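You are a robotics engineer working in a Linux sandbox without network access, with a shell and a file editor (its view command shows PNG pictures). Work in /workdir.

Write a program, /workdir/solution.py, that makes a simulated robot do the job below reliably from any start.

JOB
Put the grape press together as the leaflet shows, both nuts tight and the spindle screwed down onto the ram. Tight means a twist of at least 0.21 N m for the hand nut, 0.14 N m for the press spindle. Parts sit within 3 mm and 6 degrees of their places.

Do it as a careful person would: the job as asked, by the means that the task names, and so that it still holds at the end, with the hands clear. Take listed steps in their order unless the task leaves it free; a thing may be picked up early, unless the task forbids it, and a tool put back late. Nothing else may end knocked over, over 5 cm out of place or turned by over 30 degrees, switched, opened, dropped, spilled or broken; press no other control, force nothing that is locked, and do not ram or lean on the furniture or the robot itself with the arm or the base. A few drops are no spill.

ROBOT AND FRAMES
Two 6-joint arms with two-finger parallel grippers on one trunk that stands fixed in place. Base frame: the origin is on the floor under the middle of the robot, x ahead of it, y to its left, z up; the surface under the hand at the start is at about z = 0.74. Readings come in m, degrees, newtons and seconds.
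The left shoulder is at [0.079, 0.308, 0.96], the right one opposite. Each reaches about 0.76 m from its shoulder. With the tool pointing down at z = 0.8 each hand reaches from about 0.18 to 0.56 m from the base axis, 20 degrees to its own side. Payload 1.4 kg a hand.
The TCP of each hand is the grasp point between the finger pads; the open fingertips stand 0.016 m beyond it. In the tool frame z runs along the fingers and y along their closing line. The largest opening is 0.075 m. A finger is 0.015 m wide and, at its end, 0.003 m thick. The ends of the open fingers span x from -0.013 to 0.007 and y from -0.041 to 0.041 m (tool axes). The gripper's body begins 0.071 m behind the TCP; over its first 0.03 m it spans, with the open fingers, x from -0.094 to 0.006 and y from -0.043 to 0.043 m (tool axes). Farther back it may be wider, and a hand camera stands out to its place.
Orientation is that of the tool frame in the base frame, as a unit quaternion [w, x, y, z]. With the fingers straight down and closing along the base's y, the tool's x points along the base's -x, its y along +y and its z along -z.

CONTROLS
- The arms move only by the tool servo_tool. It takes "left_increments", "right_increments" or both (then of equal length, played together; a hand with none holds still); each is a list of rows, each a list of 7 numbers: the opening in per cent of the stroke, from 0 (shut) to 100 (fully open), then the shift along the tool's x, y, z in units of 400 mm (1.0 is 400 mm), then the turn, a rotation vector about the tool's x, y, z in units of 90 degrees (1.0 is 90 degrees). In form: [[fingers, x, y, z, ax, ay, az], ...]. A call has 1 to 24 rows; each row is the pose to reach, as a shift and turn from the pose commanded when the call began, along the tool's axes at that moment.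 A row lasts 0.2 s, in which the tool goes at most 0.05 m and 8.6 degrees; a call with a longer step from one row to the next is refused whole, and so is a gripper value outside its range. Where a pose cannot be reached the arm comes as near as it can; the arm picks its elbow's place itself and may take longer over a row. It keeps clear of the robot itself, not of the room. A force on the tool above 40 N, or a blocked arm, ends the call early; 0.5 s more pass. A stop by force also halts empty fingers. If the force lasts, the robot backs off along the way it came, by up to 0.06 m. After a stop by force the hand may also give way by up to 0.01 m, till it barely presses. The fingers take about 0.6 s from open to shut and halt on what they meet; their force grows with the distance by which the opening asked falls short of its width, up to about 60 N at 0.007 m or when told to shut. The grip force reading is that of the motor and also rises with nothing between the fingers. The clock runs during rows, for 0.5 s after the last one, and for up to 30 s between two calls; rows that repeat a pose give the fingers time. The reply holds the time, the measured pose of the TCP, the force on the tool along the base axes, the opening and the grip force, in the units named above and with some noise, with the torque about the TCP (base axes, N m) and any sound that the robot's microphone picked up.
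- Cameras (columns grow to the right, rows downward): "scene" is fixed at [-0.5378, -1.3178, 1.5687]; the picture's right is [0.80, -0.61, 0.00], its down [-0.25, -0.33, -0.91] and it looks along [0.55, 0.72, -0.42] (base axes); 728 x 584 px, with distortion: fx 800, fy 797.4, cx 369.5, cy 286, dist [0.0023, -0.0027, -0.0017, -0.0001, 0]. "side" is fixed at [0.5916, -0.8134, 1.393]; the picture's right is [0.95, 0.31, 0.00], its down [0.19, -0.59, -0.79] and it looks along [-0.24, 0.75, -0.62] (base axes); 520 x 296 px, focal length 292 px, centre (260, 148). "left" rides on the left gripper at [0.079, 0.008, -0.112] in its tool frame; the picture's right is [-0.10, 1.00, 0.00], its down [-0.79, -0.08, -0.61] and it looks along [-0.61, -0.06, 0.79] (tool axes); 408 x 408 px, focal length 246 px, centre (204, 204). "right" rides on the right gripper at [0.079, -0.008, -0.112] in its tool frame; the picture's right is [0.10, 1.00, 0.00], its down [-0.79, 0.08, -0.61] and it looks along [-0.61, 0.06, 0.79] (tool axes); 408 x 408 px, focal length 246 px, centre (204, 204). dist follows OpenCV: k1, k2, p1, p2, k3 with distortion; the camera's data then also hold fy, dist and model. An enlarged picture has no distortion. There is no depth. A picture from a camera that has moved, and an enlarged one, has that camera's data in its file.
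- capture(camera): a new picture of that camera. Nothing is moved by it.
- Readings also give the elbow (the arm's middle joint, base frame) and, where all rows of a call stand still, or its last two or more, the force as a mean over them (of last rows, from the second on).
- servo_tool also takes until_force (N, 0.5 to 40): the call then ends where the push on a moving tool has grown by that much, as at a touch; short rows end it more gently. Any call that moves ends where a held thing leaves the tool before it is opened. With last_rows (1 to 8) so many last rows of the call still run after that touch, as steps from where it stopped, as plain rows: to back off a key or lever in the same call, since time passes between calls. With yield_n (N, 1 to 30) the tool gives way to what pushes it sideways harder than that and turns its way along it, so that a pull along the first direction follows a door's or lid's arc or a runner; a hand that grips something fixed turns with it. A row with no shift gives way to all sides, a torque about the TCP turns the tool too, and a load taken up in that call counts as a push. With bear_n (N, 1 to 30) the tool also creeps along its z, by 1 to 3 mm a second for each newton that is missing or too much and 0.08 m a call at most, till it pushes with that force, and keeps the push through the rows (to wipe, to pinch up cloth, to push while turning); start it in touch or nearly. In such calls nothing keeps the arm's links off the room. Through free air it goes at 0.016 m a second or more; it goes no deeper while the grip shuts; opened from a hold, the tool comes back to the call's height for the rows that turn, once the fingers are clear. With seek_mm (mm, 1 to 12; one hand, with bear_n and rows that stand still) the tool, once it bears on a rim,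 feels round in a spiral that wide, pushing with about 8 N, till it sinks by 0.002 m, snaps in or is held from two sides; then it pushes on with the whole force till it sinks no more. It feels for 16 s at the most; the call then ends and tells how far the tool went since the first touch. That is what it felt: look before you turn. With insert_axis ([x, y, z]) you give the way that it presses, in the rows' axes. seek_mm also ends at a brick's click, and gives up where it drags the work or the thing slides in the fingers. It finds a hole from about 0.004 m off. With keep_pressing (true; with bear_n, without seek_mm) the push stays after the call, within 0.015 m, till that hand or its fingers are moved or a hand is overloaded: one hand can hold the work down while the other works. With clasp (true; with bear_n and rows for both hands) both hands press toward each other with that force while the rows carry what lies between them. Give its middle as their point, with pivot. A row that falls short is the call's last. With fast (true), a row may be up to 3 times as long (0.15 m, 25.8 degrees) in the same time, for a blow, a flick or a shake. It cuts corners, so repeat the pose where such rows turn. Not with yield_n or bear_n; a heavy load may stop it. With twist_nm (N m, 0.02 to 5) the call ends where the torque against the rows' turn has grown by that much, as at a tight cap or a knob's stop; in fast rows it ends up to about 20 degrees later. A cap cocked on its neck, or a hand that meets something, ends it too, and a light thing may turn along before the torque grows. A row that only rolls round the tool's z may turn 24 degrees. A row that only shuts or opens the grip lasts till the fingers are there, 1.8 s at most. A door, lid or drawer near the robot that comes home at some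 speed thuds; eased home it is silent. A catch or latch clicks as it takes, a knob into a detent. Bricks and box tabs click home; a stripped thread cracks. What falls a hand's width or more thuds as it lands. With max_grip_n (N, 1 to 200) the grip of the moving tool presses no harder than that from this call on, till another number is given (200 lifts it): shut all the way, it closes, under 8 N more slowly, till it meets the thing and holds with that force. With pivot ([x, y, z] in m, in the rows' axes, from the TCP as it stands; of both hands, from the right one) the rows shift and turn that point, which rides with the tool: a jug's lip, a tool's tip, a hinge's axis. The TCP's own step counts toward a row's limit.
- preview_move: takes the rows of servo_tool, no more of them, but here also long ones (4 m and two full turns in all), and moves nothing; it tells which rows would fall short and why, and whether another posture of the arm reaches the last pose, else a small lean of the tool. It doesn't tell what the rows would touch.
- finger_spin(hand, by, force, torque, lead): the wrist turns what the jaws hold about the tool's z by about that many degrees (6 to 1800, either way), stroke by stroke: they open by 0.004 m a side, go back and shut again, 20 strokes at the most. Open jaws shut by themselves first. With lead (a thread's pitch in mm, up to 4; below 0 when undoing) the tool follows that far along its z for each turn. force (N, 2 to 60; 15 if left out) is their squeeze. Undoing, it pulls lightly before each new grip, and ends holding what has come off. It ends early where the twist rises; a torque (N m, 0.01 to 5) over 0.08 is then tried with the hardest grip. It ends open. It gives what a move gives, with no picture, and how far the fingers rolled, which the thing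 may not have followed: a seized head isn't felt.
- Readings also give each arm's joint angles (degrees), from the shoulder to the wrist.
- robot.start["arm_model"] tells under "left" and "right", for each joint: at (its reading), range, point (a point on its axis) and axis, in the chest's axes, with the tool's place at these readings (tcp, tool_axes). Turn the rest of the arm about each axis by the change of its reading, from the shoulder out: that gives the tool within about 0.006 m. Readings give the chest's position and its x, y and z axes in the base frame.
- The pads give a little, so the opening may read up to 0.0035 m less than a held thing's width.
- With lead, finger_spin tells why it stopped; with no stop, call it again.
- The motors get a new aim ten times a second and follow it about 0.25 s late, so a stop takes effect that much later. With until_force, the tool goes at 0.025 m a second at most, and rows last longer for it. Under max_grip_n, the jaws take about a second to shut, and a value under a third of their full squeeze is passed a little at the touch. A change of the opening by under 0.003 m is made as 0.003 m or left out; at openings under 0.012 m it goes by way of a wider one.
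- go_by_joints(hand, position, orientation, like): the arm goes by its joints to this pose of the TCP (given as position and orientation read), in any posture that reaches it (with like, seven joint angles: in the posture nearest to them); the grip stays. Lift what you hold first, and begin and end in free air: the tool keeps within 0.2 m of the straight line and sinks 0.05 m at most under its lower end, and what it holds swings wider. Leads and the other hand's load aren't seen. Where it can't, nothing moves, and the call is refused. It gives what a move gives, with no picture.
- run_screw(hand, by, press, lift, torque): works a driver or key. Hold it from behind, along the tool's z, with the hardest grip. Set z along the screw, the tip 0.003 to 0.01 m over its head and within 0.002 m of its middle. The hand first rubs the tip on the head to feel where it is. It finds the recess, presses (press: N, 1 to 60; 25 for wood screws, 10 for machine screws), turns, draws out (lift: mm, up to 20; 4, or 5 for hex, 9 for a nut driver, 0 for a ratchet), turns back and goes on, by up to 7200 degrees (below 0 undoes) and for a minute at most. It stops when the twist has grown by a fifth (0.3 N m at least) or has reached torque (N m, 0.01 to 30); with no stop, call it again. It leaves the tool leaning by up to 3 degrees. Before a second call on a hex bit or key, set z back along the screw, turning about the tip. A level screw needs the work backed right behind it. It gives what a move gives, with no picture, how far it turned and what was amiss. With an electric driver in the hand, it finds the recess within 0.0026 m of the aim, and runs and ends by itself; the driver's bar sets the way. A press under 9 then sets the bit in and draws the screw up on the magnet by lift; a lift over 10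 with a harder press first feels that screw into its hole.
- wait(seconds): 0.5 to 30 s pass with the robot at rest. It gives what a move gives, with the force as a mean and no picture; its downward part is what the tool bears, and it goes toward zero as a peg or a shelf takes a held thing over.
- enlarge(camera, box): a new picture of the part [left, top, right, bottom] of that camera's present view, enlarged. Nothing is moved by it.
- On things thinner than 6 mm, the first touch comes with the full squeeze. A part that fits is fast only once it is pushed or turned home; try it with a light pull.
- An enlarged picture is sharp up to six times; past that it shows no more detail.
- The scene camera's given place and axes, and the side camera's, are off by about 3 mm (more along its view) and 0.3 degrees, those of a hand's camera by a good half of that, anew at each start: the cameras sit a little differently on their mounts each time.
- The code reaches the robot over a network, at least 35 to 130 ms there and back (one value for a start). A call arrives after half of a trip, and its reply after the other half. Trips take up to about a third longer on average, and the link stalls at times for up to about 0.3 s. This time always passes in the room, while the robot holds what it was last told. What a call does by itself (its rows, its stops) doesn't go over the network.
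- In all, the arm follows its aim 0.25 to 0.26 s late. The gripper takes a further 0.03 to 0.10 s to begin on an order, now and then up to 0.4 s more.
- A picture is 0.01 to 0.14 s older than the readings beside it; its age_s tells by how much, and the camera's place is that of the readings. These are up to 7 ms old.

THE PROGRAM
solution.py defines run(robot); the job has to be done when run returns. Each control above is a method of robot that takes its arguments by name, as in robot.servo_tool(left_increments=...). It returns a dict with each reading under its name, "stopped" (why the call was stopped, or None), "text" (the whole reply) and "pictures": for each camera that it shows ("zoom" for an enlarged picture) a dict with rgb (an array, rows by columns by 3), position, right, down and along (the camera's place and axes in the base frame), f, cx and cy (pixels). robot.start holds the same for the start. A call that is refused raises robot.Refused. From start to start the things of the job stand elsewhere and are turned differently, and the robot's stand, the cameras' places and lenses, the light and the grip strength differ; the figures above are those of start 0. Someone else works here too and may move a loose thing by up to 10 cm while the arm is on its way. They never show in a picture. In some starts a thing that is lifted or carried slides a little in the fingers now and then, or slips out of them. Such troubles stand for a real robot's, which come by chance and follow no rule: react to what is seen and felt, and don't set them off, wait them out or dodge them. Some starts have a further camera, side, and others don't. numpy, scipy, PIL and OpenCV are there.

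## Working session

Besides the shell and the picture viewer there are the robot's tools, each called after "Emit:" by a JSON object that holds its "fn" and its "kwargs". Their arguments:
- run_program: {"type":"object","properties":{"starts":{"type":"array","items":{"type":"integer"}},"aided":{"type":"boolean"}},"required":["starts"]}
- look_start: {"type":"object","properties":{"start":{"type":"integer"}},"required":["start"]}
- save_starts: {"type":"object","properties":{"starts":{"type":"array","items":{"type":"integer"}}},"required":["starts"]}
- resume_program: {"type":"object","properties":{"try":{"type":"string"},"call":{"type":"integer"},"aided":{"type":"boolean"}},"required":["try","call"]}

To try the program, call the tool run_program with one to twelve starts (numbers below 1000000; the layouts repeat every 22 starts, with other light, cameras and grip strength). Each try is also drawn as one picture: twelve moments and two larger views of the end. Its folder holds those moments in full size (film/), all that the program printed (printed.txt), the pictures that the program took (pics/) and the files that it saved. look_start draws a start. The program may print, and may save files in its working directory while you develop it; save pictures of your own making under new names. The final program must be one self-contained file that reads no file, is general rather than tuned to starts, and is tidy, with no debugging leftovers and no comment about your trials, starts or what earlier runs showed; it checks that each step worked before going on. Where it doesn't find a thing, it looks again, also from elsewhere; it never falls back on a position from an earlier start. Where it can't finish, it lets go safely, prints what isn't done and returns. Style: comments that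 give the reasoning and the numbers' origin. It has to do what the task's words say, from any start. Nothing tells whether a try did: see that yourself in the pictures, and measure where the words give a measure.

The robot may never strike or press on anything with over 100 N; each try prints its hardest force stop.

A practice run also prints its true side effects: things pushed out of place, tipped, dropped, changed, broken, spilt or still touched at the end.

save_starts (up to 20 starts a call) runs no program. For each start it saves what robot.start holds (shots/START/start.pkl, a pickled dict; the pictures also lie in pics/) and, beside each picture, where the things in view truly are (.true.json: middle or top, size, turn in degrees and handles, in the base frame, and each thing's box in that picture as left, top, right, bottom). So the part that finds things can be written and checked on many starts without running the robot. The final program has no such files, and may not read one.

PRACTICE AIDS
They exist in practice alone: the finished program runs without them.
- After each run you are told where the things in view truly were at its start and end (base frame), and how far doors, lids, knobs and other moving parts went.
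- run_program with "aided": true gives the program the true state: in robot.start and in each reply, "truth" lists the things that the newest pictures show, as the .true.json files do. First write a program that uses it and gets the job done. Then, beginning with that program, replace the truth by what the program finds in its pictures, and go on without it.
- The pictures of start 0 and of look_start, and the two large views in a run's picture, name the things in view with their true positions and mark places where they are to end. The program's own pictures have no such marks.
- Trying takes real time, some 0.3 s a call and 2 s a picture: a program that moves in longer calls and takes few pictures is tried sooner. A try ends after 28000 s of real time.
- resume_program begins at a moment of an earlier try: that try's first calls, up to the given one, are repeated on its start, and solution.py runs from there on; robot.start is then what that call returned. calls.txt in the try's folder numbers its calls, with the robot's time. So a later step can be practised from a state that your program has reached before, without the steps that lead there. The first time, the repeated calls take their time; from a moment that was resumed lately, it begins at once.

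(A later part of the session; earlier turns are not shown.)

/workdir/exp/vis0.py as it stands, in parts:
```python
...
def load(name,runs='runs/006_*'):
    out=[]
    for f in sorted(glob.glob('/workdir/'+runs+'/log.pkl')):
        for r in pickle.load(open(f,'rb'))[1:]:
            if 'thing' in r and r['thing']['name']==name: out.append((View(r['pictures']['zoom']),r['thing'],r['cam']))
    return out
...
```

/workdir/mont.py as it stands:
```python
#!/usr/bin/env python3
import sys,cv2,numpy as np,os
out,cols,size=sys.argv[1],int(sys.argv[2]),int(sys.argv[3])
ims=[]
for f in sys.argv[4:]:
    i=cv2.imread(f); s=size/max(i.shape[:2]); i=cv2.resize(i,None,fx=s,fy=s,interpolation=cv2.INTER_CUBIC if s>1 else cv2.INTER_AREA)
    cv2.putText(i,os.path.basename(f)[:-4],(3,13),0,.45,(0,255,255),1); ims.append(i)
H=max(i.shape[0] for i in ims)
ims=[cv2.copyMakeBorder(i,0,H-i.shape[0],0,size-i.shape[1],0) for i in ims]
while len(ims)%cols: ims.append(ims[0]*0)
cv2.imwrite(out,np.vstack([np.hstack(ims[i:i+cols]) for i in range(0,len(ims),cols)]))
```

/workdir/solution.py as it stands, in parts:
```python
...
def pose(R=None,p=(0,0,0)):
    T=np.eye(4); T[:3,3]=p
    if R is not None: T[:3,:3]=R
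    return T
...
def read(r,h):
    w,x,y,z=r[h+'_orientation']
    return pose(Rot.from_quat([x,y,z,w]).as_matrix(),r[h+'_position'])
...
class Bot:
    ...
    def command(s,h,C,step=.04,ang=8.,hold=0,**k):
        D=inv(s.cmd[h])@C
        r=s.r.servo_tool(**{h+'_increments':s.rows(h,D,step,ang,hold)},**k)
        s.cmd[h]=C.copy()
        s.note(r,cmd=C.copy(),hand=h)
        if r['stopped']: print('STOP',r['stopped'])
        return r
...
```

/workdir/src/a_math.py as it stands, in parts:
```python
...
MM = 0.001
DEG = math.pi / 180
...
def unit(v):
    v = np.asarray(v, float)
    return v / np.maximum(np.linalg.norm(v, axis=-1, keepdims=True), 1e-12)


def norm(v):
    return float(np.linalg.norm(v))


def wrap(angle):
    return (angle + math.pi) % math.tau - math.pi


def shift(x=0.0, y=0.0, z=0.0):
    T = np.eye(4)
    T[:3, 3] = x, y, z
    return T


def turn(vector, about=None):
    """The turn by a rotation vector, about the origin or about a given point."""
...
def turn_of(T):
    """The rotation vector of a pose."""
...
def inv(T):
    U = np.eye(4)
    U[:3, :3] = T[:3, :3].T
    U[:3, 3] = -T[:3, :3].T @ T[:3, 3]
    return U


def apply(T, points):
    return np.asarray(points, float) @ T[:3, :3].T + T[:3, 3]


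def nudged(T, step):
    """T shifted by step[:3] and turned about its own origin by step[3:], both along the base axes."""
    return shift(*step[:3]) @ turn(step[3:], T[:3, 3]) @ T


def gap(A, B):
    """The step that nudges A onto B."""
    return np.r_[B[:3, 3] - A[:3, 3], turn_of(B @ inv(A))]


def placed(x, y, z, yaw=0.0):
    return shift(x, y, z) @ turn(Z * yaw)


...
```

View /workdir/mine/m.png

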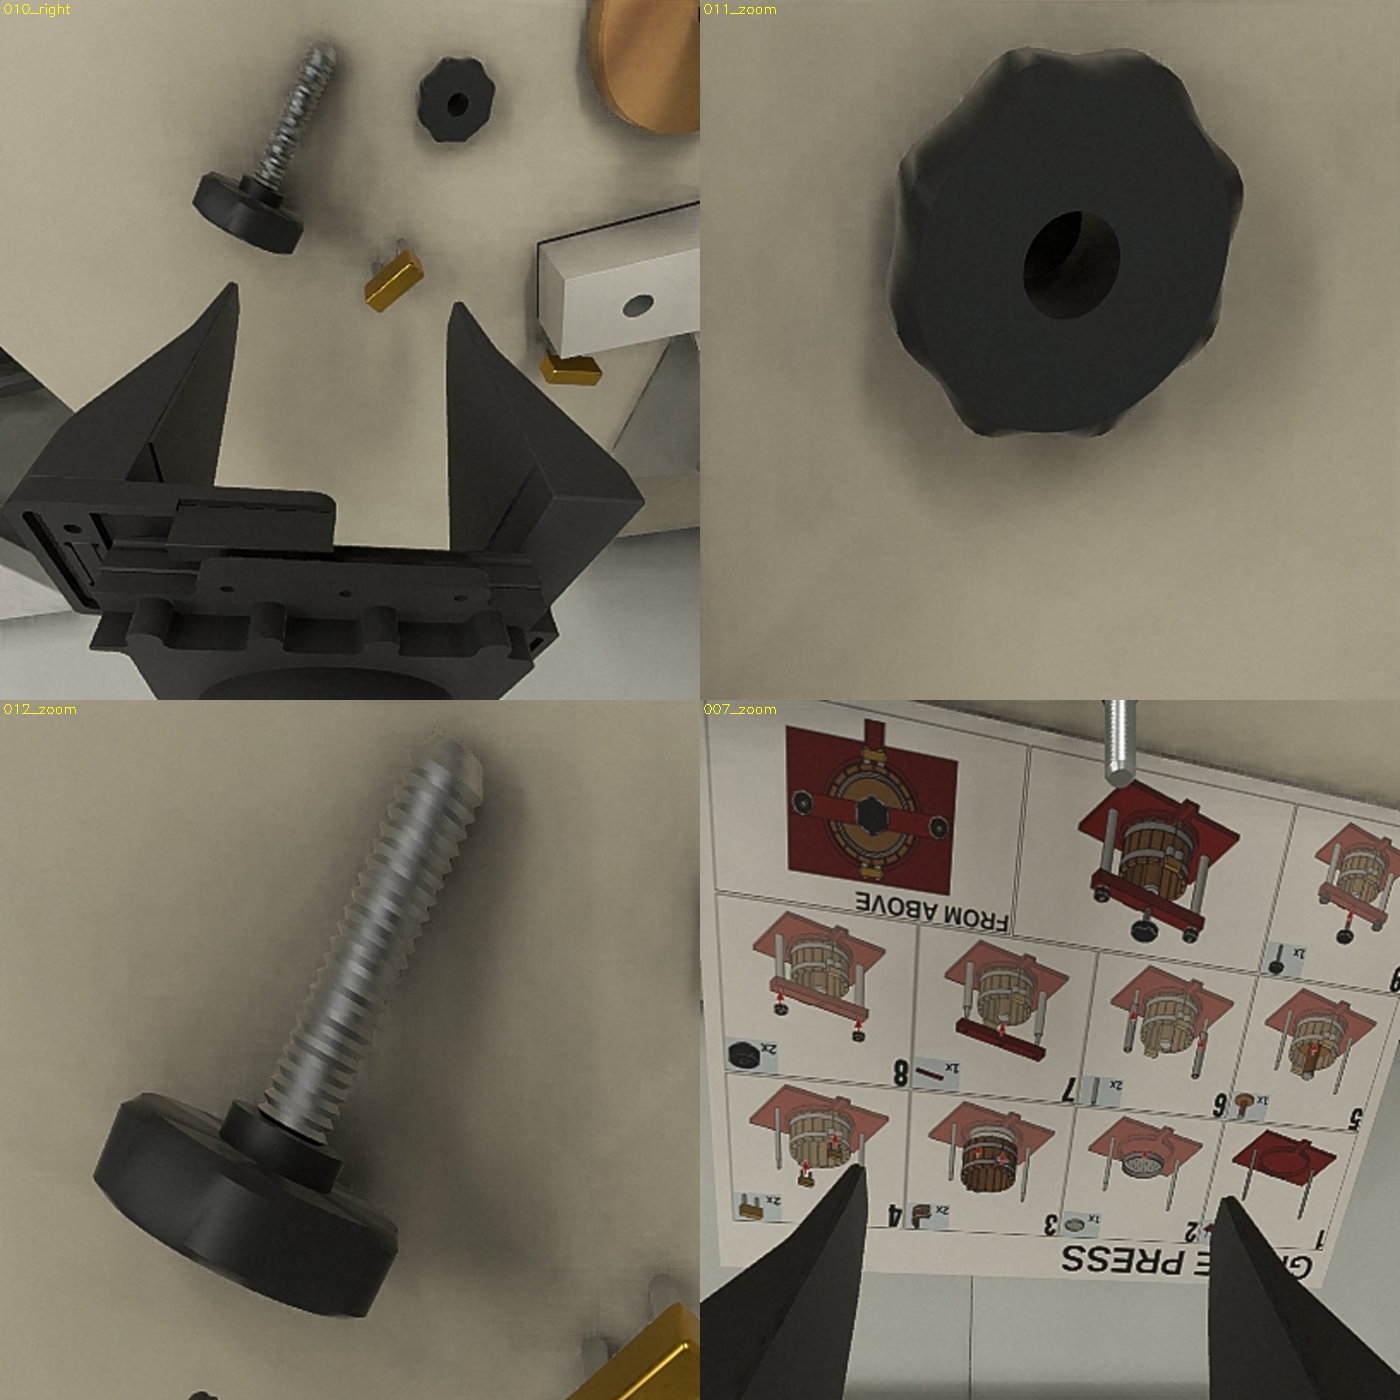

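```bash
cd /workdir; python mont.py mine/m.png 6 260 $(for s in 1 2 3 4 5 6 7 8 9 10 11 12 13 14 15 23 24 25 26 27 28 29 30 31; do echo shots/$s/pics/000_left.png; done); python - <<'E'
import pickle,numpy as np
for s in [0,1,2,3,15,23]:
    st=pickle.load(open(f'/workdir/shots/{s}/start.pkl','rb'))
    print(s,st['left_position'],st['right_position'],st['chest position'] if 'chest position' in st else '', {k:(v['rgb'].shape,v['f']) for k,v in st['pictures'].items()})
print(st.keys()); print({k:v for k,v in st['pictures']['scene'].items() if k!='rgb'})
E
```

```text
0 [0.294, 0.4162, 1.0104] [0.2879, -0.1676, 1.004] [0.0, -0.0, 0.96] {'scene': ((584, 728, 3), 800.0), 'right': ((408, 408, 3), 246.2), 'left': ((408, 408, 3), 246.2), 'side': ((296, 520, 3), 291.7)}
1 [0.2418, 0.4875, 0.9612] [0.2641, -0.0662, 0.9633] [0.0, -0.0001, 0.9601] {'scene': ((584, 728, 3), 800.0), 'right': ((408, 408, 3), 246.2), 'left': ((408, 408, 3), 246.2), 'side': ((296, 520, 3), 406.6)}
2 [0.2365, 0.4959, 0.9621] [0.3245, -0.0835, 0.9641] [0.0001, -0.0, 0.96] {'scene': ((584, 728, 3), 738.3), 'right': ((408, 408, 3), 246.2), 'left': ((408, 408, 3), 246.2), 'side': ((296, 520, 3), 285.6)}
3 [0.2385, 0.491, 0.9611] [0.2825, -0.4327, 0.961] [-0.0, -0.0001, 0.96] {'scene': ((584, 728, 3), 800.0), 'right': ((408, 408, 3), 246.2), 'left': ((408, 408, 3), 246.2), 'side': ((296, 520, 3), 264.9)}
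15 [0.3316, 0.4199, 0.9631] [0.3055, -0.3003, 0.9615] [-0.0001, -0.0002, 0.9599] {'scene': ((584, 728, 3), 619.5), 'right': ((408, 408, 3), 246.2), 'left': ((408, 408, 3), 246.2), 'side': ((296, 520, 3), 406.6)}
23 [0.2415, 0.4859, 1.0193] [0.2801, -0.4354, 0.96] [-0.0, 0.0001, 0.9601] {'scene': ((584, 728, 3), 617.1), 'right': ((408, 408, 3), 246.2), 'left': ((408, 408, 3), 246.2), 'side': ((296, 520, 3), 340.6)}
dict_keys(['stopped', 'text', 'time_s', 'left_position', 'left_orientation', 'left_ft_force', 'left_ft_torque', 'left_opening', 'left_grasp_force', 'left_joint angles', 'left_elbow', 'right_position', 'right_orientation', 'right_ft_force', 'right_ft_torque', 'right_opening', 'right_grasp_force', 'right_joint angles', 'right_elbow', 'chest position', 'chest axes', 'pictures', 'arm_model'])
{'position': array([-0.3326,  0.7092,  1.3167]), 'right': array([-0.61  , -0.7924,  0.    ]), 'down': array([-0.3746,  0.2884, -0.8812]), 'along': array([ 0.6982, -0.5375, -0.4728]), 'f': 617.1, 'cx': 369.5, 'cy': 286.0, 'fy': 615.1, 'dist': array([ 0.0023, -0.0027, -0.0017, -0.0001,  0.    ]), 'model': 'radial', 'age_s': 0.1}
```

View /workdir/mine/m.png

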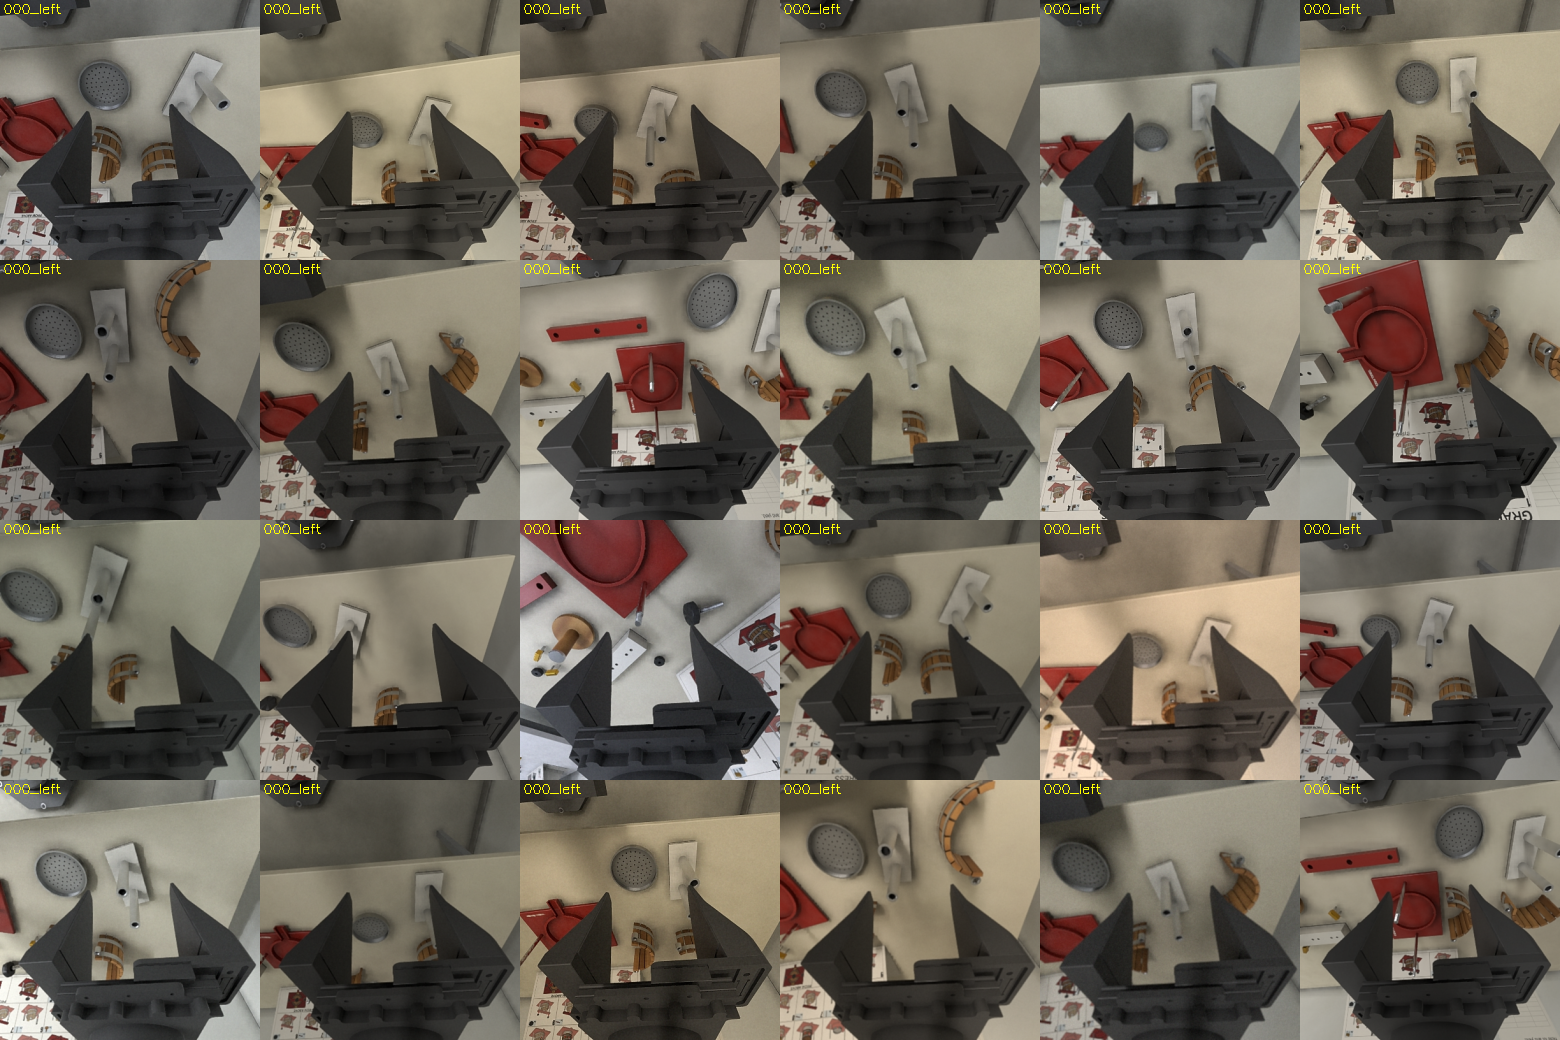

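```bash
cd /workdir; cat > src/b_arm.py <<'E'


# ---------------------------------------------------------------------------
# The arms. Link lengths and joint ranges are those of robot.start["arm_model"], put in one
# form for both sides: yaw, three pitches, wrist yaw and roll.
# ---------------------------------------------------------------------------
SHOULDER = np.array([0.06, 0.3, 0.0])       # the left yaw axis, from the chest
SHOULDER_OFFSET, UPPER_ARM, WRIST_LINK = 0.02, 0.264, 0.074
FOREARM = np.array([-0.06, 0.0, 0.245])
WRIST_TO_TCP = np.array([0.044, 0.0, 0.1663])
# The yaw is kept to the front, and the elbow (straight at 14 degrees) always a little bent.
LOWEST = np.array([-115, -86, 27, -86, -84, -116]) * DEG
HIGHEST = np.array([115, 116, 172, 86, 84, 116]) * DEG
# How far each joint's friction lets it stand from its command, as the readings show.
PLAY = np.array([0.3, 0.8, 0.6, 0.45, 0.45, 0.47]) * DEG
STROKE = 0.075
ROW_SHIFT, ROW_TURN, MOST_ROWS = 0.048, 8.4 * DEG, 24   # just within what servo_tool takes

# A finger's sections as the cameras show them, in mm in the tool frame: z, front x, back x, thickness.
FINGER = np.array([[16, 6, -5, 2.5], [0, 6.5, -14.5, 4.5], [-20, 8, -32.5, 9.5], [-52, 6, -60, 22]])


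def spins(axis, angles):
    """A stack of poses, turned about base axis 0, 1 or 2."""
    i, j = (axis + 1) % 3, (axis + 2) % 3
    T = np.tile(np.eye(4), np.shape(angles) + (1, 1))
    T[..., i, i] = T[..., j, j] = np.cos(angles)
    T[..., j, i] = np.sin(angles)
    T[..., i, j] = -T[..., j, i]
    return T


def finger_balls():
    """Balls (x, y, z, radius) that fill the finger on the +y side of a shut gripper."""
    balls = []
    for z in (14.5, 10.5, 6, 0, -7, -15, -24, -35, -47):
        front, back, thick = (np.interp(-z, -FINGER[:, 0], FINGER[:, k]) for k in (1, 2, 3))
        count = math.ceil((front - back - thick) / max(4.0, 0.7 * thick)) + 1
        balls += [(x, thick / 2, z, thick / 2) for x in np.linspace(front - thick / 2, back + thick / 2, count)]
    return np.array(balls + [(-68, 10, -52, 10), (-84, 10, -52, 10)]) * MM


def body_balls(sign):
    """Balls for the gripper's body, its roll motor, and the camera on its stalk."""
    balls = [(x, y, -76, 17) for x in (-8, -32, -56, -80) for y in (-40, -14, 14, 40)]
    balls += [(-44, 0, z, 35) for z in (-105, -135)]
    balls += [(x, 4 * sign, -125, 11) for x in (0, 20, 40, 60)] + [(87, 8 * sign, -122, 20)]
    return np.array(balls) * MM


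FINGER_BALLS = finger_balls()
LINK_BALLS = {1: np.array([(0, 0, z, 45) for z in (0, 60, 120, 180)] + [(0, 0, 264, 55)]) * MM,
              2: np.array([(-55, 0, 20, 52)] + [(-60, 0, z, 34) for z in (75, 115, 155, 195)] + [(-60, 0, 245, 45)]) * MM,
              3: np.array([(0, 0, 74, 40), (-45, 0, 70, 36)]) * MM}


class Chain:
    """The geometry of one arm. Every method takes single values or stacks of them."""

    def __init__(self, side, chest):
        self.sign = 1 if side == "left" else -1
        self.base = np.asarray(chest, float) + SHOULDER * [1, self.sign, 1]
        self.body = body_balls(self.sign)

    def frames(self, q):
        """The frame of each joint, then that of the tool."""
        q = np.asarray(q)
        offsets = self.base, X * SHOULDER_OFFSET, Z * UPPER_ARM, FOREARM, Z * WRIST_LINK, 0 * Z
        frames, T = [], np.eye(4)
        for k, (axis, offset) in enumerate(zip((2, 1, 1, 1, 0, 2), offsets)):
            T = T @ shift(*offset) @ spins(axis, q[..., k])
            frames.append(T)
        return frames + [T @ shift(*WRIST_TO_TCP)]

    def tool(self, q):
        return self.frames(q)[-1]

    def jacobian(self, q):
        """How the TCP shifts and the tool turns (base axes) with each joint."""
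        frames = self.frames(q)
        axes = [T[:3, axis] for T, axis in zip(frames, (2, 1, 1, 1, 0, 2))]
        return np.array([np.r_[np.cross(a, frames[-1][:3, 3] - T[:3, 3]), a] for a, T in zip(axes, frames)]).T

    def joints(self, T):
        """The elbow-up joints for a tool pose. Out of reach, the elbow comes out straight."""
        R = T[..., :3, :3]
        wrist = T[..., :3, 3] - R @ WRIST_TO_TCP - self.base
        yaw = np.arctan2(wrist[..., 1], wrist[..., 0])
        L = spins(2, -yaw)[..., :3, :3] @ R
        pitch = np.arctan2(L[..., 0, 2], L[..., 2, 2]) % math.tau
        sideways = -np.arcsin(np.clip(L[..., 1, 2], -1, 1))
        roll = np.arctan2(L[..., 1, 0], L[..., 1, 1])
        out = np.hypot(wrist[..., 0], wrist[..., 1]) - SHOULDER_OFFSET - WRIST_LINK * np.sin(pitch)
        up = wrist[..., 2] - WRIST_LINK * np.cos(pitch)
        a, b = UPPER_ARM, norm(FOREARM)
        bend = np.arccos(np.clip((out ** 2 + up ** 2 - a * a - b * b) / (2 * a * b), -1, 1))
        shoulder = np.arctan2(out, up) - np.arctan2(b * np.sin(bend), a + b * np.cos(bend))
        elbow = bend + math.atan2(-FOREARM[0], FOREARM[2])
        return np.stack([yaw, shoulder, elbow, pitch - shoulder - elbow, sideways, roll], axis=-1)

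    def balls(self, q, opening):
        """Centres and radii of balls that fill the arm: first the fingers, then the body, then the links."""
        frames = self.frames(q)
        finger = FINGER_BALLS + [0, opening / 2, 0, 0]
        groups = [(frames[-1], np.vstack([finger, finger * [1, -1, 1, 1], self.body]))]
        groups += [(frames[k], balls) for k, balls in LINK_BALLS.items()]
        centres = [balls[:, :3] @ np.swapaxes(T[..., :3, :3], -1, -2) + T[..., None, :3, 3] for T, balls in groups]
        return np.concatenate(centres, axis=-2), np.concatenate([balls[:, 3] for _, balls in groups])


def slack(q):
    """How far the joint nearest to an end of its range is from it; below zero, the pose is out of reach."""
    return np.minimum(q - LOWEST, HIGHEST - q).min(axis=-1)


def read_pose(reply, side):
    w, *v = unit(reply[side + "_orientation"])
    return shift(*reply[side + "_position"]) @ turn(unit(v) * 2 * math.atan2(norm(v), w))


class Arm(Chain):
    """Drives one arm to joint values as they are read, making up for the joints' friction and sag."""

    def __init__(self, robot, side):
        super().__init__(side, robot.start["chest position"])
        self.robot, self.side = robot, side
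        self.note(robot.start)
        self.command = self.read.copy()
        self.width = STROKE                  # the opening asked for
        self.sag = np.zeros(6)               # command minus reading in the middle of the friction band
        self.play = PLAY.copy()
        self.edge = np.zeros(6)              # the end of that band at which each joint last moved

    def note(self, reply):
        self.read = read_pose(reply, self.side)
        self.q = self.joints(self.read)
        self.opening = reply[self.side + "_opening"]
        self.torque = np.array(reply[self.side + "_ft_torque"])

    def send(self, poses, widths=None, **options):
        """Commands the poses, a row each. Returns why the robot stopped, or None."""
        widths = [self.width] * len(poses) if widths is None else widths
        for first in range(0, len(poses), MOST_ROWS):
            part = list(zip(poses, widths))[first:first + MOST_ROWS]
            steps = [(width, inv(self.command) @ T) for T, width in part]
            rows = [[100 * width / STROKE, *(D[:3, 3] / 0.4), *(turn_of(D) / (90 * DEG))] for width, D in steps]
            reply = self.robot.servo_tool(**{self.side + "_increments": np.array(rows).tolist()}, **options)
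            self.note(reply)
            self.command, self.width = part[-1]
            if reply["stopped"]:
                self.command = self.read.copy()     # as the robot does after a stop
                return reply["stopped"]
        return None

    def rows_through(self, commands, pace=1.0):
        """Poses through the joint commands, as few as rows of `pace` times the full length allow."""
        poses, q = [self.command], self.joints(self.command)
        for goal in commands:
            for count in itertools.count(1):
                more = list(self.tool(np.linspace(q, goal, count + 1)[1:]))
                steps = np.array([gap(A, B) for A, B in zip(poses[-1:] + more, more)])
                if max(lengths(steps[:, :3]).max() / ROW_SHIFT, lengths(steps[:, 3:]).max() / ROW_TURN) <= pace:
                    break
            poses, q = poses + more, goal
        return poses[1:]

    def lead(self, path):
        """Commands for a path: each joint's runs ahead of it by the friction band, the way it moves."""
        moves = np.diff([self.q, *path], axis=0)
        ahead = self.joints(self.command) - self.q
        commands = []
        for q, move in zip(path, moves):
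            moving = np.abs(move) > 0.03 * DEG
            ahead = np.where(moving, self.sag + self.play * np.sign(move), ahead)
            if not commands:
                commands.append(self.q + ahead)     # takes up the play, so that all joints start together
            commands.append(q + ahead)
        return commands, np.where(moving, np.sign(move), 0)

    def follow(self, path, pace=1.0, free=True, **options):
        """Moves along a joint path. In free air, what is left between command and reading teaches the sag."""
        before = self.q
        commands, edge = self.lead(path)
        poses = self.rows_through(commands, pace)
        stopped = self.send(poses + poses[-1:], **options)
        if free and not stopped:
            last_move = path[-1] - (path[-2] if len(path) > 1 else before)
            error = np.where(edge != 0, path[-1] - self.q, 0)
            # A miss on a short way back is the band's width; any other is the sag.
            back = (edge * self.edge < 0) & (np.abs(path[-1] - before) < 3 * DEG) & (np.abs(last_move) > 0.1 * DEG)
            wider = np.clip(self.play + np.where(back, error * edge / 2, 0), 0.4 * PLAY, 2 * PLAY) - self.play
            self.play += wider
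            self.sag += error - wider * edge
        self.edge = np.where(edge != 0, edge, self.edge)
        return stopped

    def settle(self, q, within=0.4 * MM):
        """Corrects until the TCP is read that near its place; turns count by a lever of 0.06 m."""
        for _ in range(4):
            error = gap(self.read, self.tool(q))
            if max(norm(error[:3]), 0.06 * norm(error[3:])) < within:
                break
            self.follow([q])

    def relax(self):
        """Puts the command in the middle of the friction band, so that the arm pushes on nothing."""
        self.send(self.rows_through([self.q + self.sag]))
        self.edge[:] = 0

    def fingers(self, width):
        return self.send([self.command], [min(width, STROKE)])
E
python - <<'E'
import re
s=open('/workdir/src/a_math.py').read()
s=s.replace('''def wrap(angle):''','''def lengths(v):
    return np.sqrt(np.einsum("...i,...i", v, v))


def wrap(angle):''')
open('/workdir/src/a_math.py','w').write(s)
E
cat > exp/t1.py <<'E'
import pickle
np.set_printoptions(precision=2,suppress=True,linewidth=170)
def T_(p,yaw=0,tilt=0): return shift(*p)@turn(Z*yaw*DEG)@turn(Y*(180-tilt)*DEG)
class Spy:
    def __init__(s,r): s.r=r; s.start=r.start; s.log=[]
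    def __getattr__(s,n):
        def f(**k):
            r=getattr(s.r,n)(**k); s.last=r; s.log.append((n,k,{a:b for a,b in r.items() if a!='pictures'})); return r
        return f
def line(a,T,n=6):
    g=gap(a.read,T); return [a.joints(nudged(a.read,g*(i+1)/n)) for i in range(n)]
def run(robot):
    robot=Spy(robot)
    a=Arm(robot,'right'); l=Arm(robot,'left')
    def truth(name,near,cam='right'):
        r=robot.capture(camera=cam); t=r['truth']; t=t['things'] if isinstance(t,dict) else t
        c=[x for x in t if x['name']==name]
        return min(c,key=lambda x:norm(np.array(x['centre'])-near))
    def go(T,n=1,**k):
        p=line(a,T,n); s=a.follow(p,**k); e=gap(a.read,T); 
        if k.get('free',True): a.settle(p[-1])
        f=gap(a.read,T); print('go',s,e[:3]/MM,f[:3]/MM,f[3:]/DEG)
    l.follow([l.joints(T_([.2,.5,1.05],50))])
    tilt=15
    go(T_([.32,-.278,.86],0,tilt))
    n=truth('hand nut',[.32,-.278,.749])
    # offset of the true tool from the read one, by where the nut is in the picture
    r=robot.capture(camera='right')['pictures']['right']; g=r['rgb'].astype(float).mean(2)
    d=np.array(n['centre'])+[0,0,.004]-r['position']; uv=np.array([r['cx']+r['f']*(d@r['right'])/(d@r['along']),r['cy']+r['f']*(d@r['down'])/(d@r['along'])])
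    k,lab,st,ce=cv2.connectedComponentsWithStats((g<60).astype('u1')); i=min((i for i in range(1,k) if 200<st[i,4]<3000),key=lambda i:norm(ce[i]-uv))
    ray=r['along']+r['right']*(ce[i][0]+.5-r['cx'])/r['f']+r['down']*(ce[i][1]+.5-r['cy'])/r['f']; p=r['position']+ray*(.753-r['position'][2])/ray[2]; print('nut read at',p*1000)
    a.fingers(.06)
    go(T_([p[0],p[1],.79],0,tilt)); go(T_([p[0]+.002,p[1],.75],0,tilt),8,free=False,pace=.2)
    z=a.read[2,3]; print('touch',z); go(T_([p[0]+.002,p[1],z+.003],0,tilt))
    a.fingers(0); print('open',a.opening)
    go(T_([p[0],p[1],.96],0,tilt),3)
    pan=truth('press pan',[.465,.045,.8],'side'); P=placed(*pan['centre'][:2],.74,pan['yaw']*DEG); rod=apply(P,[.1,.014,.17]); print('rod',rod*1000)
    T=T_(rod+[0,0,.04],60,tilt); go(T)
    for h in(.016,.012,.012):
        n=truth('hand nut',rod,'side'); print(n['centre'],n['tilt'],n['yaw']); T=shift(*(rod+[0,0,h]-n['centre']))@a.read; go(T)
    robot.enlarge(camera='right',box=[130,120,270,260])
    T=shift(0,0,-.010)@T; go(T,5,free=False,pace=.1)
    n=truth('hand nut',rod,'side'); print('pressed',n['centre'],n['tilt'],n['yaw'])
    c=np.array(n['centre'])-0; T0=a.read.copy(); c=T0[:3,3]+[0,0,0]
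    for k in range(8):
        z=a.read[2,3]
        path=[a.joints(shift(0,0,z-T0[2,3]-.002-.0005*i/12)@turn(-Z*i*8*DEG,c)@T0) for i in range(1,13)]
        s=a.follow(path,free=False); n=truth('hand nut',rod,'side')
        print('turned',s,n['centre'],n['tilt'],n['yaw'],gap(a.read,a.tool(path[-1]))*[1e3,1e3,1e3,57,57,57],a.torque,a.opening,robot.log[-2][2]['text'][-150:] if k==0 else '')
        a.relax(); a.fingers(.045); z=a.read[2,3]
        path=[a.joints(shift(0,0,z-T0[2,3])@turn(-Z*i*8*DEG,c)@T0) for i in range(11,-1,-1)]
        a.follow(path); n=truth('hand nut',rod,'side'); print('  back',n['centre'],n['tilt'],n['yaw'],gap(a.read,a.tool(path[-1]))*[1e3,1e3,1e3,57,57,57]); a.fingers(0)
    robot.enlarge(camera='right',box=[130,120,270,260])
    print(a.sag/DEG,a.play/DEG)
    pickle.dump(robot.log,open('log.pkl','wb'))
E
cat src/a_math.py src/b_arm.py exp/t1.py > solution.py
python - <<'E'
import sys; sys.path.insert(0,'/workdir')
from solution import *
import pickle
st=pickle.load(open('/workdir/shots/0/start.pkl','rb'))
for s in('left','right'):
    c=Chain(s,st['chest position']); T=read_pose(st,s); q=c.joints(T); print(q/DEG,gap(T,c.tool(q))*1000, c.balls(np.array([q,q]),.075)[0].shape)
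q=np.random.uniform(LOWEST,HIGHEST,(5,6))*.5+[0,.5,.5,.3,0,0]; print((c.joints(c.tool(q))-q).round(6))
E
```

```text
[22.39  6.47 90.83 82.48 -0.53 22.39] [-0. -0. -0. -0.  0.  0.] (2, 132, 3)
[25.8   6.75 92.   81.21 -0.36 25.57] [ 0. -0. -0.  0. -0. -0.] (2, 132, 3)
[[-0. -0.  0. -0.  0.  0.]
 [ 0.  0.  0. -0. -0. -0.]
 [-0.  0. -0.  0.  0. -0.]
 [-0. -0.  0.  0. -0. -0.]
 [ 0.  0.  0. -0.  0. -0.]]
```

Emit:
{"fn": "run_program", "kwargs": {"starts": [0], "aided": true}}

```text
start 0: the program ran to its end; ended at 142 s after 110 calls; force stops 0; side effects: none; picture: runs/012_start0/film.png
truly, at the start (base frame, m): press pan middle [0.465, 0.045, 0.825], turned -95.0 degrees; strainer dish middle [0.306, 0.262, 0.748], turned 113.0 degrees; basket half middle [0.606, 0.268, 0.782], turned 91.0 degrees; basket half middle [0.525, 0.382, 0.782], turned -82.0 degrees; brass staple middle [0.595, -0.315, 0.759], turned 69.0 degrees; spacer tube middle [0.31, 0.405, 0.812], turned -91.0 degrees; brass staple middle [0.5, -0.406, 0.759], turned -59.0 degrees; spacer tube middle [0.38, 0.404, 0.812], turned -91.0 degrees; press ram middle [0.425, -0.258, 0.79], turned -30.0 degrees; crossbar middle [0.26, -0.173, 0.751], turned 88.0 degrees; hand nut middle [0.432, -0.363, 0.749], turned -130.0 degrees; hand nut middle [0.32, -0.278, 0.749], turned -118.0 degrees; press spindle middle [0.426, -0.438, 0.757], turned 75.0 degrees; spacer holder middle [0.345, 0.405, 0.765], turned -91.0 degrees; press parts holder middle [0.545, -0.22, 0.76], turned -90.0 degrees
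truly, at the end (base frame, m): press pan middle [0.465, 0.045, 0.825], turned -95.0 degrees; strainer dish middle [0.306, 0.262, 0.748], turned 113.0 degrees; basket half middle [0.606, 0.268, 0.782], turned 91.0 degrees; basket half middle [0.525, 0.382, 0.782], turned -82.0 degrees; brass staple middle [0.595, -0.315, 0.759], turned 69.0 degrees; spacer tube middle [0.31, 0.405, 0.812], turned -91.0 degrees; brass staple middle [0.5, -0.406, 0.759], turned -59.0 degrees; spacer tube middle [0.38, 0.404, 0.812], turned -91.0 degrees; press ram middle [0.425, -0.258, 0.79], turned -30.0 degrees; crossbar middle [0.26, -0.173, 0.751], turned 88.0 degrees; hand nut middle [0.432, -0.363, 0.749], turned -130.0 degrees; hand nut middle [0.471, -0.056, 0.904], turned -165.0 degrees; press spindle middle [0.426, -0.438, 0.757], turned 75.0 degrees; press parts holder middle [0.545, -0.22, 0.76], turned -90.0 degrees; press leaflet middle [0.732, -0.046, 0.873], turned -101.0 degrees; spacer holder middle [0.345, 0.405, 0.765], turned -91.0 degrees
ut read at [ 310.8  -281.74  753.  ]
go None [-1.   -1.34 -1.1 ] [2.2  1.06 2.  ] [-0.14 -0.41  0.21]
go None [ 1.5  -0.34 -4.6 ] [ 1.5  -0.34 -4.6 ] [-0.08 -0.41 -0.24]
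touch 0.7546
go None [ 0.5  -0.24  0.9 ] [ 1.3  -0.64  0.2 ] [-0.11 -0.41 -0.01]
open 0.0309
go None [ 0.7  -1.84 -0.3 ] [-0.5   1.76 -0.5 ] [0.08 0.06 0.24]
rod [470.23 -55.84 910.  ]
go None [ 2.43  4.76 -0.6 ] [-0.67 -0.54  1.2 ] [0.13 0.06 0.01]
[0.471, -0.044, 0.938] 2 -58.0
go None [ 2.03 -3.44  6.9 ] [-0.97  0.16 -2.2 ] [ 0.03  0.17 -0.04]
[0.472, -0.057, 0.928] 2 -58.0
go None [-1.17  0.16 -4.1 ] [-0.17  1.16 -2.5 ] [ 0.11 -0.22  0.14]
[0.469, -0.056, 0.925] 2 -58.0
go None [-0.87  0.26 -2.5 ] [ 1.03 -0.34  3.2 ] [ 0.13 -0.45 -0.04]
go None [ 0.83 -0.34  1.2 ] [ 0.83 -0.34  1.2 ] [ 0.08 -0.34 -0.13]
pressed [0.47, -0.056, 0.911] 2 -57.0
turned None [0.471, -0.057, 0.911] 5 -152.0 [ 2.5  -6.1  -3.2  -1.78 -0.6  -0.98] [ 0.    0.02 -0.02] 0.0308 s allow a turn about the tool's z of: [50.0, -190.0]
chest position: [0.0, -0.0, 0.96]
chest axes: [[1.0, 0.0, 0.0], [0.0, 1.0, 0.0], [0.0, 0.0, 1.0]]
  back [0.471, -0.056, 0.904] 0 -152.0 [-3.6   1.4  -2.8  -0.37  0.55  0.39]
turned None [0.471, -0.056, 0.904] 0 -164.0 [ 2.1   0.4  -1.5  -0.01 -0.44 -0.3 ] [ 0.02 -0.02  0.03] 0.0 
  back [0.471, -0.056, 0.904] 0 -164.0 [ 0.    0.2  -0.7  -0.12 -0.1   0.39]
turned None [0.471, -0.056, 0.904] 0 -164.0 [ 0.9   0.2  -0.2  -0.01 -0.21 -0.68] [0.   0.03 0.  ] 0.0 
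  back [0.471, -0.056, 0.904] 0 -164.0 [-0.5   0.4   0.4   0.16 -0.02 -0.15]
turned None [0.471, -0.056, 0.904] 0 -164.0 [ 1.5  -0.1  -2.3   0.05  0.02 -0.54] [0.   0.01 0.04] 0.0 
  back [0.471, -0.056, 0.904] 0 -164.0 [ 0.8   3.    1.7   0.3  -0.4   0.54]
turned None [0.471, -0.056, 0.904] 0 -164.0 [-1.8  -2.5  -1.9  -0.6   0.59 -0.65] [0. 0. 0.] 0.0 
  back [0.471, -0.056, 0.904] 0 -164.0 [-2.2   0.5  -1.3  -0.23  0.39  0.03]
turned None [0.471, -0.056, 0.904] 0 -164.0 [ 1.2  -1.2  -1.3  -0.17 -0.4  -0.79] [0.03 0.   0.01] 0.0 
  back [0.471, -0.056, 0.904] 0 -164.0 [-0.1   0.6   3.3   0.11 -0.22  0.14]
turned None [0.471, -0.056, 0.904] 0 -165.0 [-0.1  -0.3  -4.5  -0.36 -0.2  -0.68] [-0.01 -0.01  0.03] 0.0 
  back [0.471, -0.056, 0.904] 0 -165.0 [-0.   -0.1  -3.8  -0.11  0.22 -0.14]
turned None [0.471, -0.056, 0.904] 0 -165.0 [-0.2   0.3   0.2  -0.14 -0.16 -0.44] [ 0.01 -0.01  0.03] 0.0 
  back [0.471, -0.056, 0.904] 0 -165.0 [ 0.1  -0.    2.4   0.04 -0.12  0.25]
[-0.08 -0.15  0.11  0.21 -0.22 -0.59] [0.18 0.42 0.54 0.23 0.23 0.22]
```

```bash
cd /workdir; cat > exp/an1.py <<'E'
import sys; sys.path.insert(0,'/workdir')
exec(open('/workdir/src/a_math.py').read()+open('/workdir/src/b_arm.py').read())
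import pickle
np.set_printoptions(precision=2,suppress=True,linewidth=170)
st=pickle.load(open('/workdir/shots/0/start.pkl','rb')); L=pickle.load(open(sys.argv[1],'rb'))
c=Chain('right',st['chest position']); C=read_pose(st,'right'); q0=c.joints(C); qc0=q0
for i,(n,k,r) in enumerate(L[:int(sys.argv[2])]):
    if n!='servo_tool' or 'right_increments' not in k: continue
    row=np.array(k['right_increments'][-1]); C=C@shift(*row[1:4]*.4)@turn(row[4:]*90*DEG); q=c.joints(read_pose(r,'right')); qc=c.joints(C)
    print(i,len(k['right_increments']),'dc',(qc-qc0)/DEG,'dq',(q-q0)/DEG,'c-q',(qc-q)/DEG); q0=q; qc0=qc
print(L[3][2]['text'][:1500])
E
python exp/an1.py runs/012_start0/log.pkl 45
```

```text
1 7 dc [-21.25  -7.62  40.96 -48.9    2.06 -21.35] dq [-20.69  -6.36  39.67 -48.24   2.03 -20.68] c-q [-0.56 -1.26  1.29 -0.66  0.04 -0.68]
2 3 dc [-0.26 -0.46  0.69 -0.21 -1.31 -0.21] dq [-0.35 -1.37  1.6  -0.64 -0.76 -0.37] c-q [-0.48 -0.35  0.38 -0.22 -0.52 -0.52]
3 3 dc [ 0.68  2.51 -2.11  1.33  0.9   1.1 ] dq [ 0.02  1.67 -0.9   0.63  0.04  0.26] c-q [ 0.18  0.48 -0.83  0.48  0.35  0.32]
4 3 dc [ 0.06 -1.6  -0.01 -0.9   0.31 -0.94] dq [ 0.28 -0.57 -0.39 -0.16  0.56 -0.27] c-q [-0.03 -0.54 -0.45 -0.26  0.09 -0.36]
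5 3 dc [-0.82 -0.19  1.21 -0.04 -1.12  0.84] dq [-0.46 -0.43  0.56 -0.19 -0.72  0.21] c-q [-0.39 -0.3   0.2  -0.1  -0.3   0.27]
8 1 dc [0. 0. 0. 0. 0. 0.] dq [-0.    0.03 -0.01 -0.03 -0.   -0.  ] c-q [-0.39 -0.34  0.21 -0.08 -0.3   0.27]
9 4 dc [ -0.43  10.61   9.8  -19.18   0.69  -1.32] dq [ -0.26   9.74   9.17 -18.42   0.24  -0.28] c-q [-0.57  0.54  0.83 -0.85  0.15 -0.77]
10 3 dc [-0.17 -1.21  0.64 -0.74  0.06 -0.42] dq [-0.14 -0.07  0.81 -0.84  0.2  -0.17] c-q [-0.6  -0.61  0.66 -0.75  0.02 -1.02]
11 3 dc [-0.03 -0.12 -1.2   0.84 -0.59 -0.25] dq [-0.1  -0.38 -0.31  0.43 -0.21 -0.77] c-q [-0.53 -0.35 -0.23 -0.34 -0.36 -0.49]
12 3 dc [ 0.43  1.4   1.03 -1.08  0.45  1.56] dq [ 0.14  0.45  0.82 -1.49  0.13  0.7 ] c-q [-0.24  0.61 -0.02  0.07 -0.04  0.37]
13 3 dc [-0.43 -1.14 -1.16  1.52 -0.43 -1.04] dq [-0.4   0.09 -0.4   0.99 -0.25 -0.24] c-q [-0.27 -0.63 -0.78  0.6  -0.22 -0.43]
14 11 dc [  0.65  10.35   2.39 -11.67   0.19   0.03] dq [ 0.32  8.    1.38 -9.38  0.02 -0.15] c-q [ 0.06  1.72  0.23 -1.69 -0.06 -0.25]
15 3 dc [-0.02 -3.07 -1.08  2.68  0.38  0.8 ] dq [ 0.02 -0.41 -0.22  0.53  0.16  0.23] c-q [ 0.01 -0.94 -0.63  0.47  0.17  0.32]
16 3 dc [-0.33 -0.31  0.91 -0.53  0.01 -0.8 ] dq [-0.36 -0.7   0.37 -0.49 -0.12 -0.12] c-q [ 0.03 -0.55 -0.09  0.43  0.3  -0.36]
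17 3 dc [ 0.67  1.93 -0.76  0.72 -0.    0.81] dq [ 0.35  1.09 -0.47  0.65  0.09  0.12] c-q [ 0.35  0.29 -0.39  0.5   0.21  0.32]
18 3 dc [-0.36 -1.54  0.73 -0.65  0.04 -0.8 ] dq [-0.14 -0.77  0.31 -0.35  0.1  -0.39] c-q [ 0.13 -0.49  0.03  0.2   0.14 -0.09]
19 3 dc [ 0.41  0.83 -0.54  0.42 -0.45  1.08] dq [ 0.16  0.15 -0.17  0.48 -0.19  0.42] c-q [ 0.37  0.2  -0.35  0.14 -0.12  0.57]
20 1 dc [0. 0. 0. 0. 0. 0.] dq [ 0.02  0.   -0.11  0.22  0.03  0.25] c-q [ 0.35  0.19 -0.24 -0.07 -0.15  0.32]
21 8 dc [ -0.06 -26.37 -27.42  52.62   0.52  -0.71] dq [  0.48 -25.78 -27.24  52.45   0.33  -0.03] c-q [-0.18 -0.4  -0.43  0.09  0.04 -0.36]
22 3 dc [-0.29  0.94 -0.08 -0.41 -0.61 -0.27] dq [-0.13  0.23 -0.17 -0.08 -0.29 -0.33] c-q [-0.34  0.31 -0.34 -0.23 -0.28 -0.3 ]
23 3 dc [-0.4  -0.77  0.57  0.39  0.43  0.98] dq [-0.44 -0.06  0.05  0.01  0.01  0.48] c-q [-0.29 -0.4   0.18  0.15  0.14  0.2 ]
24 3 dc [ 0.75 -0.    0.04  0.03  0.06 -1.35] dq [ 0.36  0.   -0.09  0.1   0.15 -0.93] c-q [ 0.1  -0.4   0.32  0.07  0.05 -0.22]
25 3 dc [-1.03 -0.    0.13 -0.36 -0.45  0.93] dq [-0.66  0.02  0.   -0.03 -0.04  0.38] c-q [-0.26 -0.43  0.45 -0.26 -0.37  0.32]
27 10 dc [ 27.27  56.65 -72.83  18.66  -8.41 -32.88] dq [ 26.52  54.37 -69.77  17.41  -8.55 -32.47] c-q [ 0.49  1.85 -2.6   0.99 -0.23 -0.09]
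28 3 dc [ 0.39  1.53 -2.57  0.89  0.5   0.67] dq [ 0.38  1.96 -3.12  1.01  0.07  0.23] c-q [ 0.49  1.42 -2.06  0.87  0.21  0.35]
29 3 dc [ 0.   -1.14  1.03 -0.48  0.07 -0.55] dq [ 0.24  0.11 -0.72  0.49  0.14 -0.02] c-q [ 0.25  0.18 -0.31 -0.1   0.14 -0.17]
30 3 dc [-0.36 -0.53  1.26 -0.61 -0.5  -0.08] dq [-0.16 -0.11  0.36 -0.13 -0.26 -0.03] c-q [ 0.04 -0.23  0.59 -0.57 -0.11 -0.22]
31 3 dc [-0.08 -0.41  0.9  -0.48  0.62 -0.04] dq [-0.02 -0.15  0.7  -0.54  0.35 -0.  ] c-q [-0.03 -0.5   0.78 -0.51  0.16 -0.26]
33 3 dc [-1.19 -3.24  8.47 -5.08 -0.63 -1.17] dq [-0.74 -2.89  9.41 -5.97 -0.29 -0.75] c-q [-0.47 -0.85 -0.15  0.38 -0.18 -0.68]
34 3 dc [-0.44 -0.35 -2.68  1.86  0.02 -0.42] dq [-0.44 -0.56 -1.55  1.58  0.03 -0.31] c-q [-0.47 -0.64 -1.29  0.65 -0.19 -0.79]
35 3 dc [-0.    1.45  1.74 -1.05 -0.01 -0.11] dq [-0.31  0.66  0.08 -0.22 -0.09 -0.53] c-q [-0.17  0.15  0.38 -0.18 -0.11 -0.37]
36 3 dc [ 0.45 -1.24  0.53 -0.48  0.37  0.94] dq [ 0.28 -0.39  0.88 -0.78  0.3   0.46] c-q [-0.   -0.7   0.03  0.12 -0.05  0.11]
37 3 dc [ 0.02 -0.06 -2.01  1.14 -0.59 -0.52] dq [-0.01  0.12 -1.16  0.81 -0.13 -0.14] c-q [ 0.03 -0.88 -0.82  0.44 -0.5  -0.28]
39 3 dc [ 0.2  -0.6   3.26 -2.2   0.51  0.7 ] dq [ 0.14 -0.43  1.2  -1.02  0.05  0.3 ] c-q [ 0.09 -1.05  1.24 -0.74 -0.05  0.12]
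40 3 dc [ 0.09 -0.16  1.21 -0.82 -0.   -0.48] dq [ 0.01 -0.36  2.14 -1.31 -0.01 -0.12] c-q [ 0.17 -0.86  0.31 -0.25 -0.04 -0.24]
41 3 dc [ 0.08  1.04 -2.99  1.67  0.01  0.44] dq [ 0.07  0.25 -1.46  0.62  0.01  0.05] c-q [ 0.18 -0.06 -1.22  0.8  -0.04  0.15]
42 3 dc [ 0.01 -0.85  2.06 -1.18 -0.   -0.01] dq [ 0.11 -0.29  0.97 -0.57  0.02  0.  ] c-q [ 0.08 -0.63 -0.13  0.19 -0.06  0.14]
43 3 dc [-0.47  1.02 -1.53  1.05 -0.02 -0.01] dq [-0.24  0.53 -1.55  1.49 -0.03 -0.01] c-q [-0.15 -0.14 -0.1  -0.25 -0.05  0.13]
time_s: 6.0
left_position: [0.2473, 0.4707, 1.0329]
left_orientation: [0.004, -0.241, 0.97, 0.005]
left_ft_force: [0.2, 0.8, 0.0]
left_ft_torque: [0.0, 0.03, 0.01]
left_opening: 0.075
left_grasp_force: 0.1
left_joint angles: [-40.1, 5.8, 0.0, 86.4, 87.2, 90.2, -12.2]
left_elbow: [0.096, 0.3298, 1.2231]
right_position: [0.3177, -0.2775, 0.8567]
right_orientation: [0.122, 0.001, 0.993, 0.002]
right_ft_force: [-0.5, 0.6, -0.5]
right_ft_torque: [0.03, -0.03, 0.0]
right_opening: 0.075
right_grasp_force: 0.0
right_joint angles: [4.8, 0.7, 0.0, 132.4, 33.0, 90.9, 4.8]
right_elbow: [0.083, -0.298, 1.2241]
right joints allow a turn about the tool's z of: [120.0, -130.0]
chest position: [0.0, -0.0, 0.96]
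chest axes: [[1.0, 0.0, 0.0], [0.0, 1.0, 0.0], [0.0, 0.0, 1.0]]
```

```bash
cd /workdir; sed -n '1,12p' exp/t1.py > exp/hd.py; cat > exp/t2.py <<'E'
def run(robot):
    robot=Spy(robot)
    a=Arm(robot,'right'); l=Arm(robot,'left')
    l.follow([l.joints(T_([.2,.5,1.05],50))])
    for T in(T_([.32,-.278,.88],0,15),T_([.47,-.056,.95],60,15),T_([.45,-.4,.9],0,30)):
        q=a.joints(T)
        a.send(a.rows_through([q]))
        for i in range(2): a.note(robot.wait(seconds=.5))
        a.send([a.command]); a.send([a.command]*3); a.note(robot.wait(seconds=2))
        for d in (Z,X):
            for s in [1]*7+[-1]*9:
                a.send([shift(*d*s*.0015)@a.command])
    pickle.dump(robot.log,open('log.pkl','wb'))
E
cat src/a_math.py src/b_arm.py exp/hd.py exp/t2.py > solution.py; tail -3 exp/hd.py; sed -i 's/if n!=.servo_tool. or .right_increments. not in k: continue/if n=="wait": k={"right_increments":[[0]*7]}\n    if "right_increments" not in k: continue/' exp/an1.py;  sed -i 's/print(i,len/print(i,n[0],len/; $d' exp/an1.py
```

```text
def line(a,T,n=6):
    g=gap(a.read,T); return [a.joints(nudged(a.read,g*(i+1)/n)) for i in range(n)]
def run(robot):
```

```bash
cd /workdir; sed -i '$d' exp/hd.py; cat src/a_math.py src/b_arm.py exp/hd.py exp/t2.py > solution.py; python -c "import solution"
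```

```text
(no output)
```

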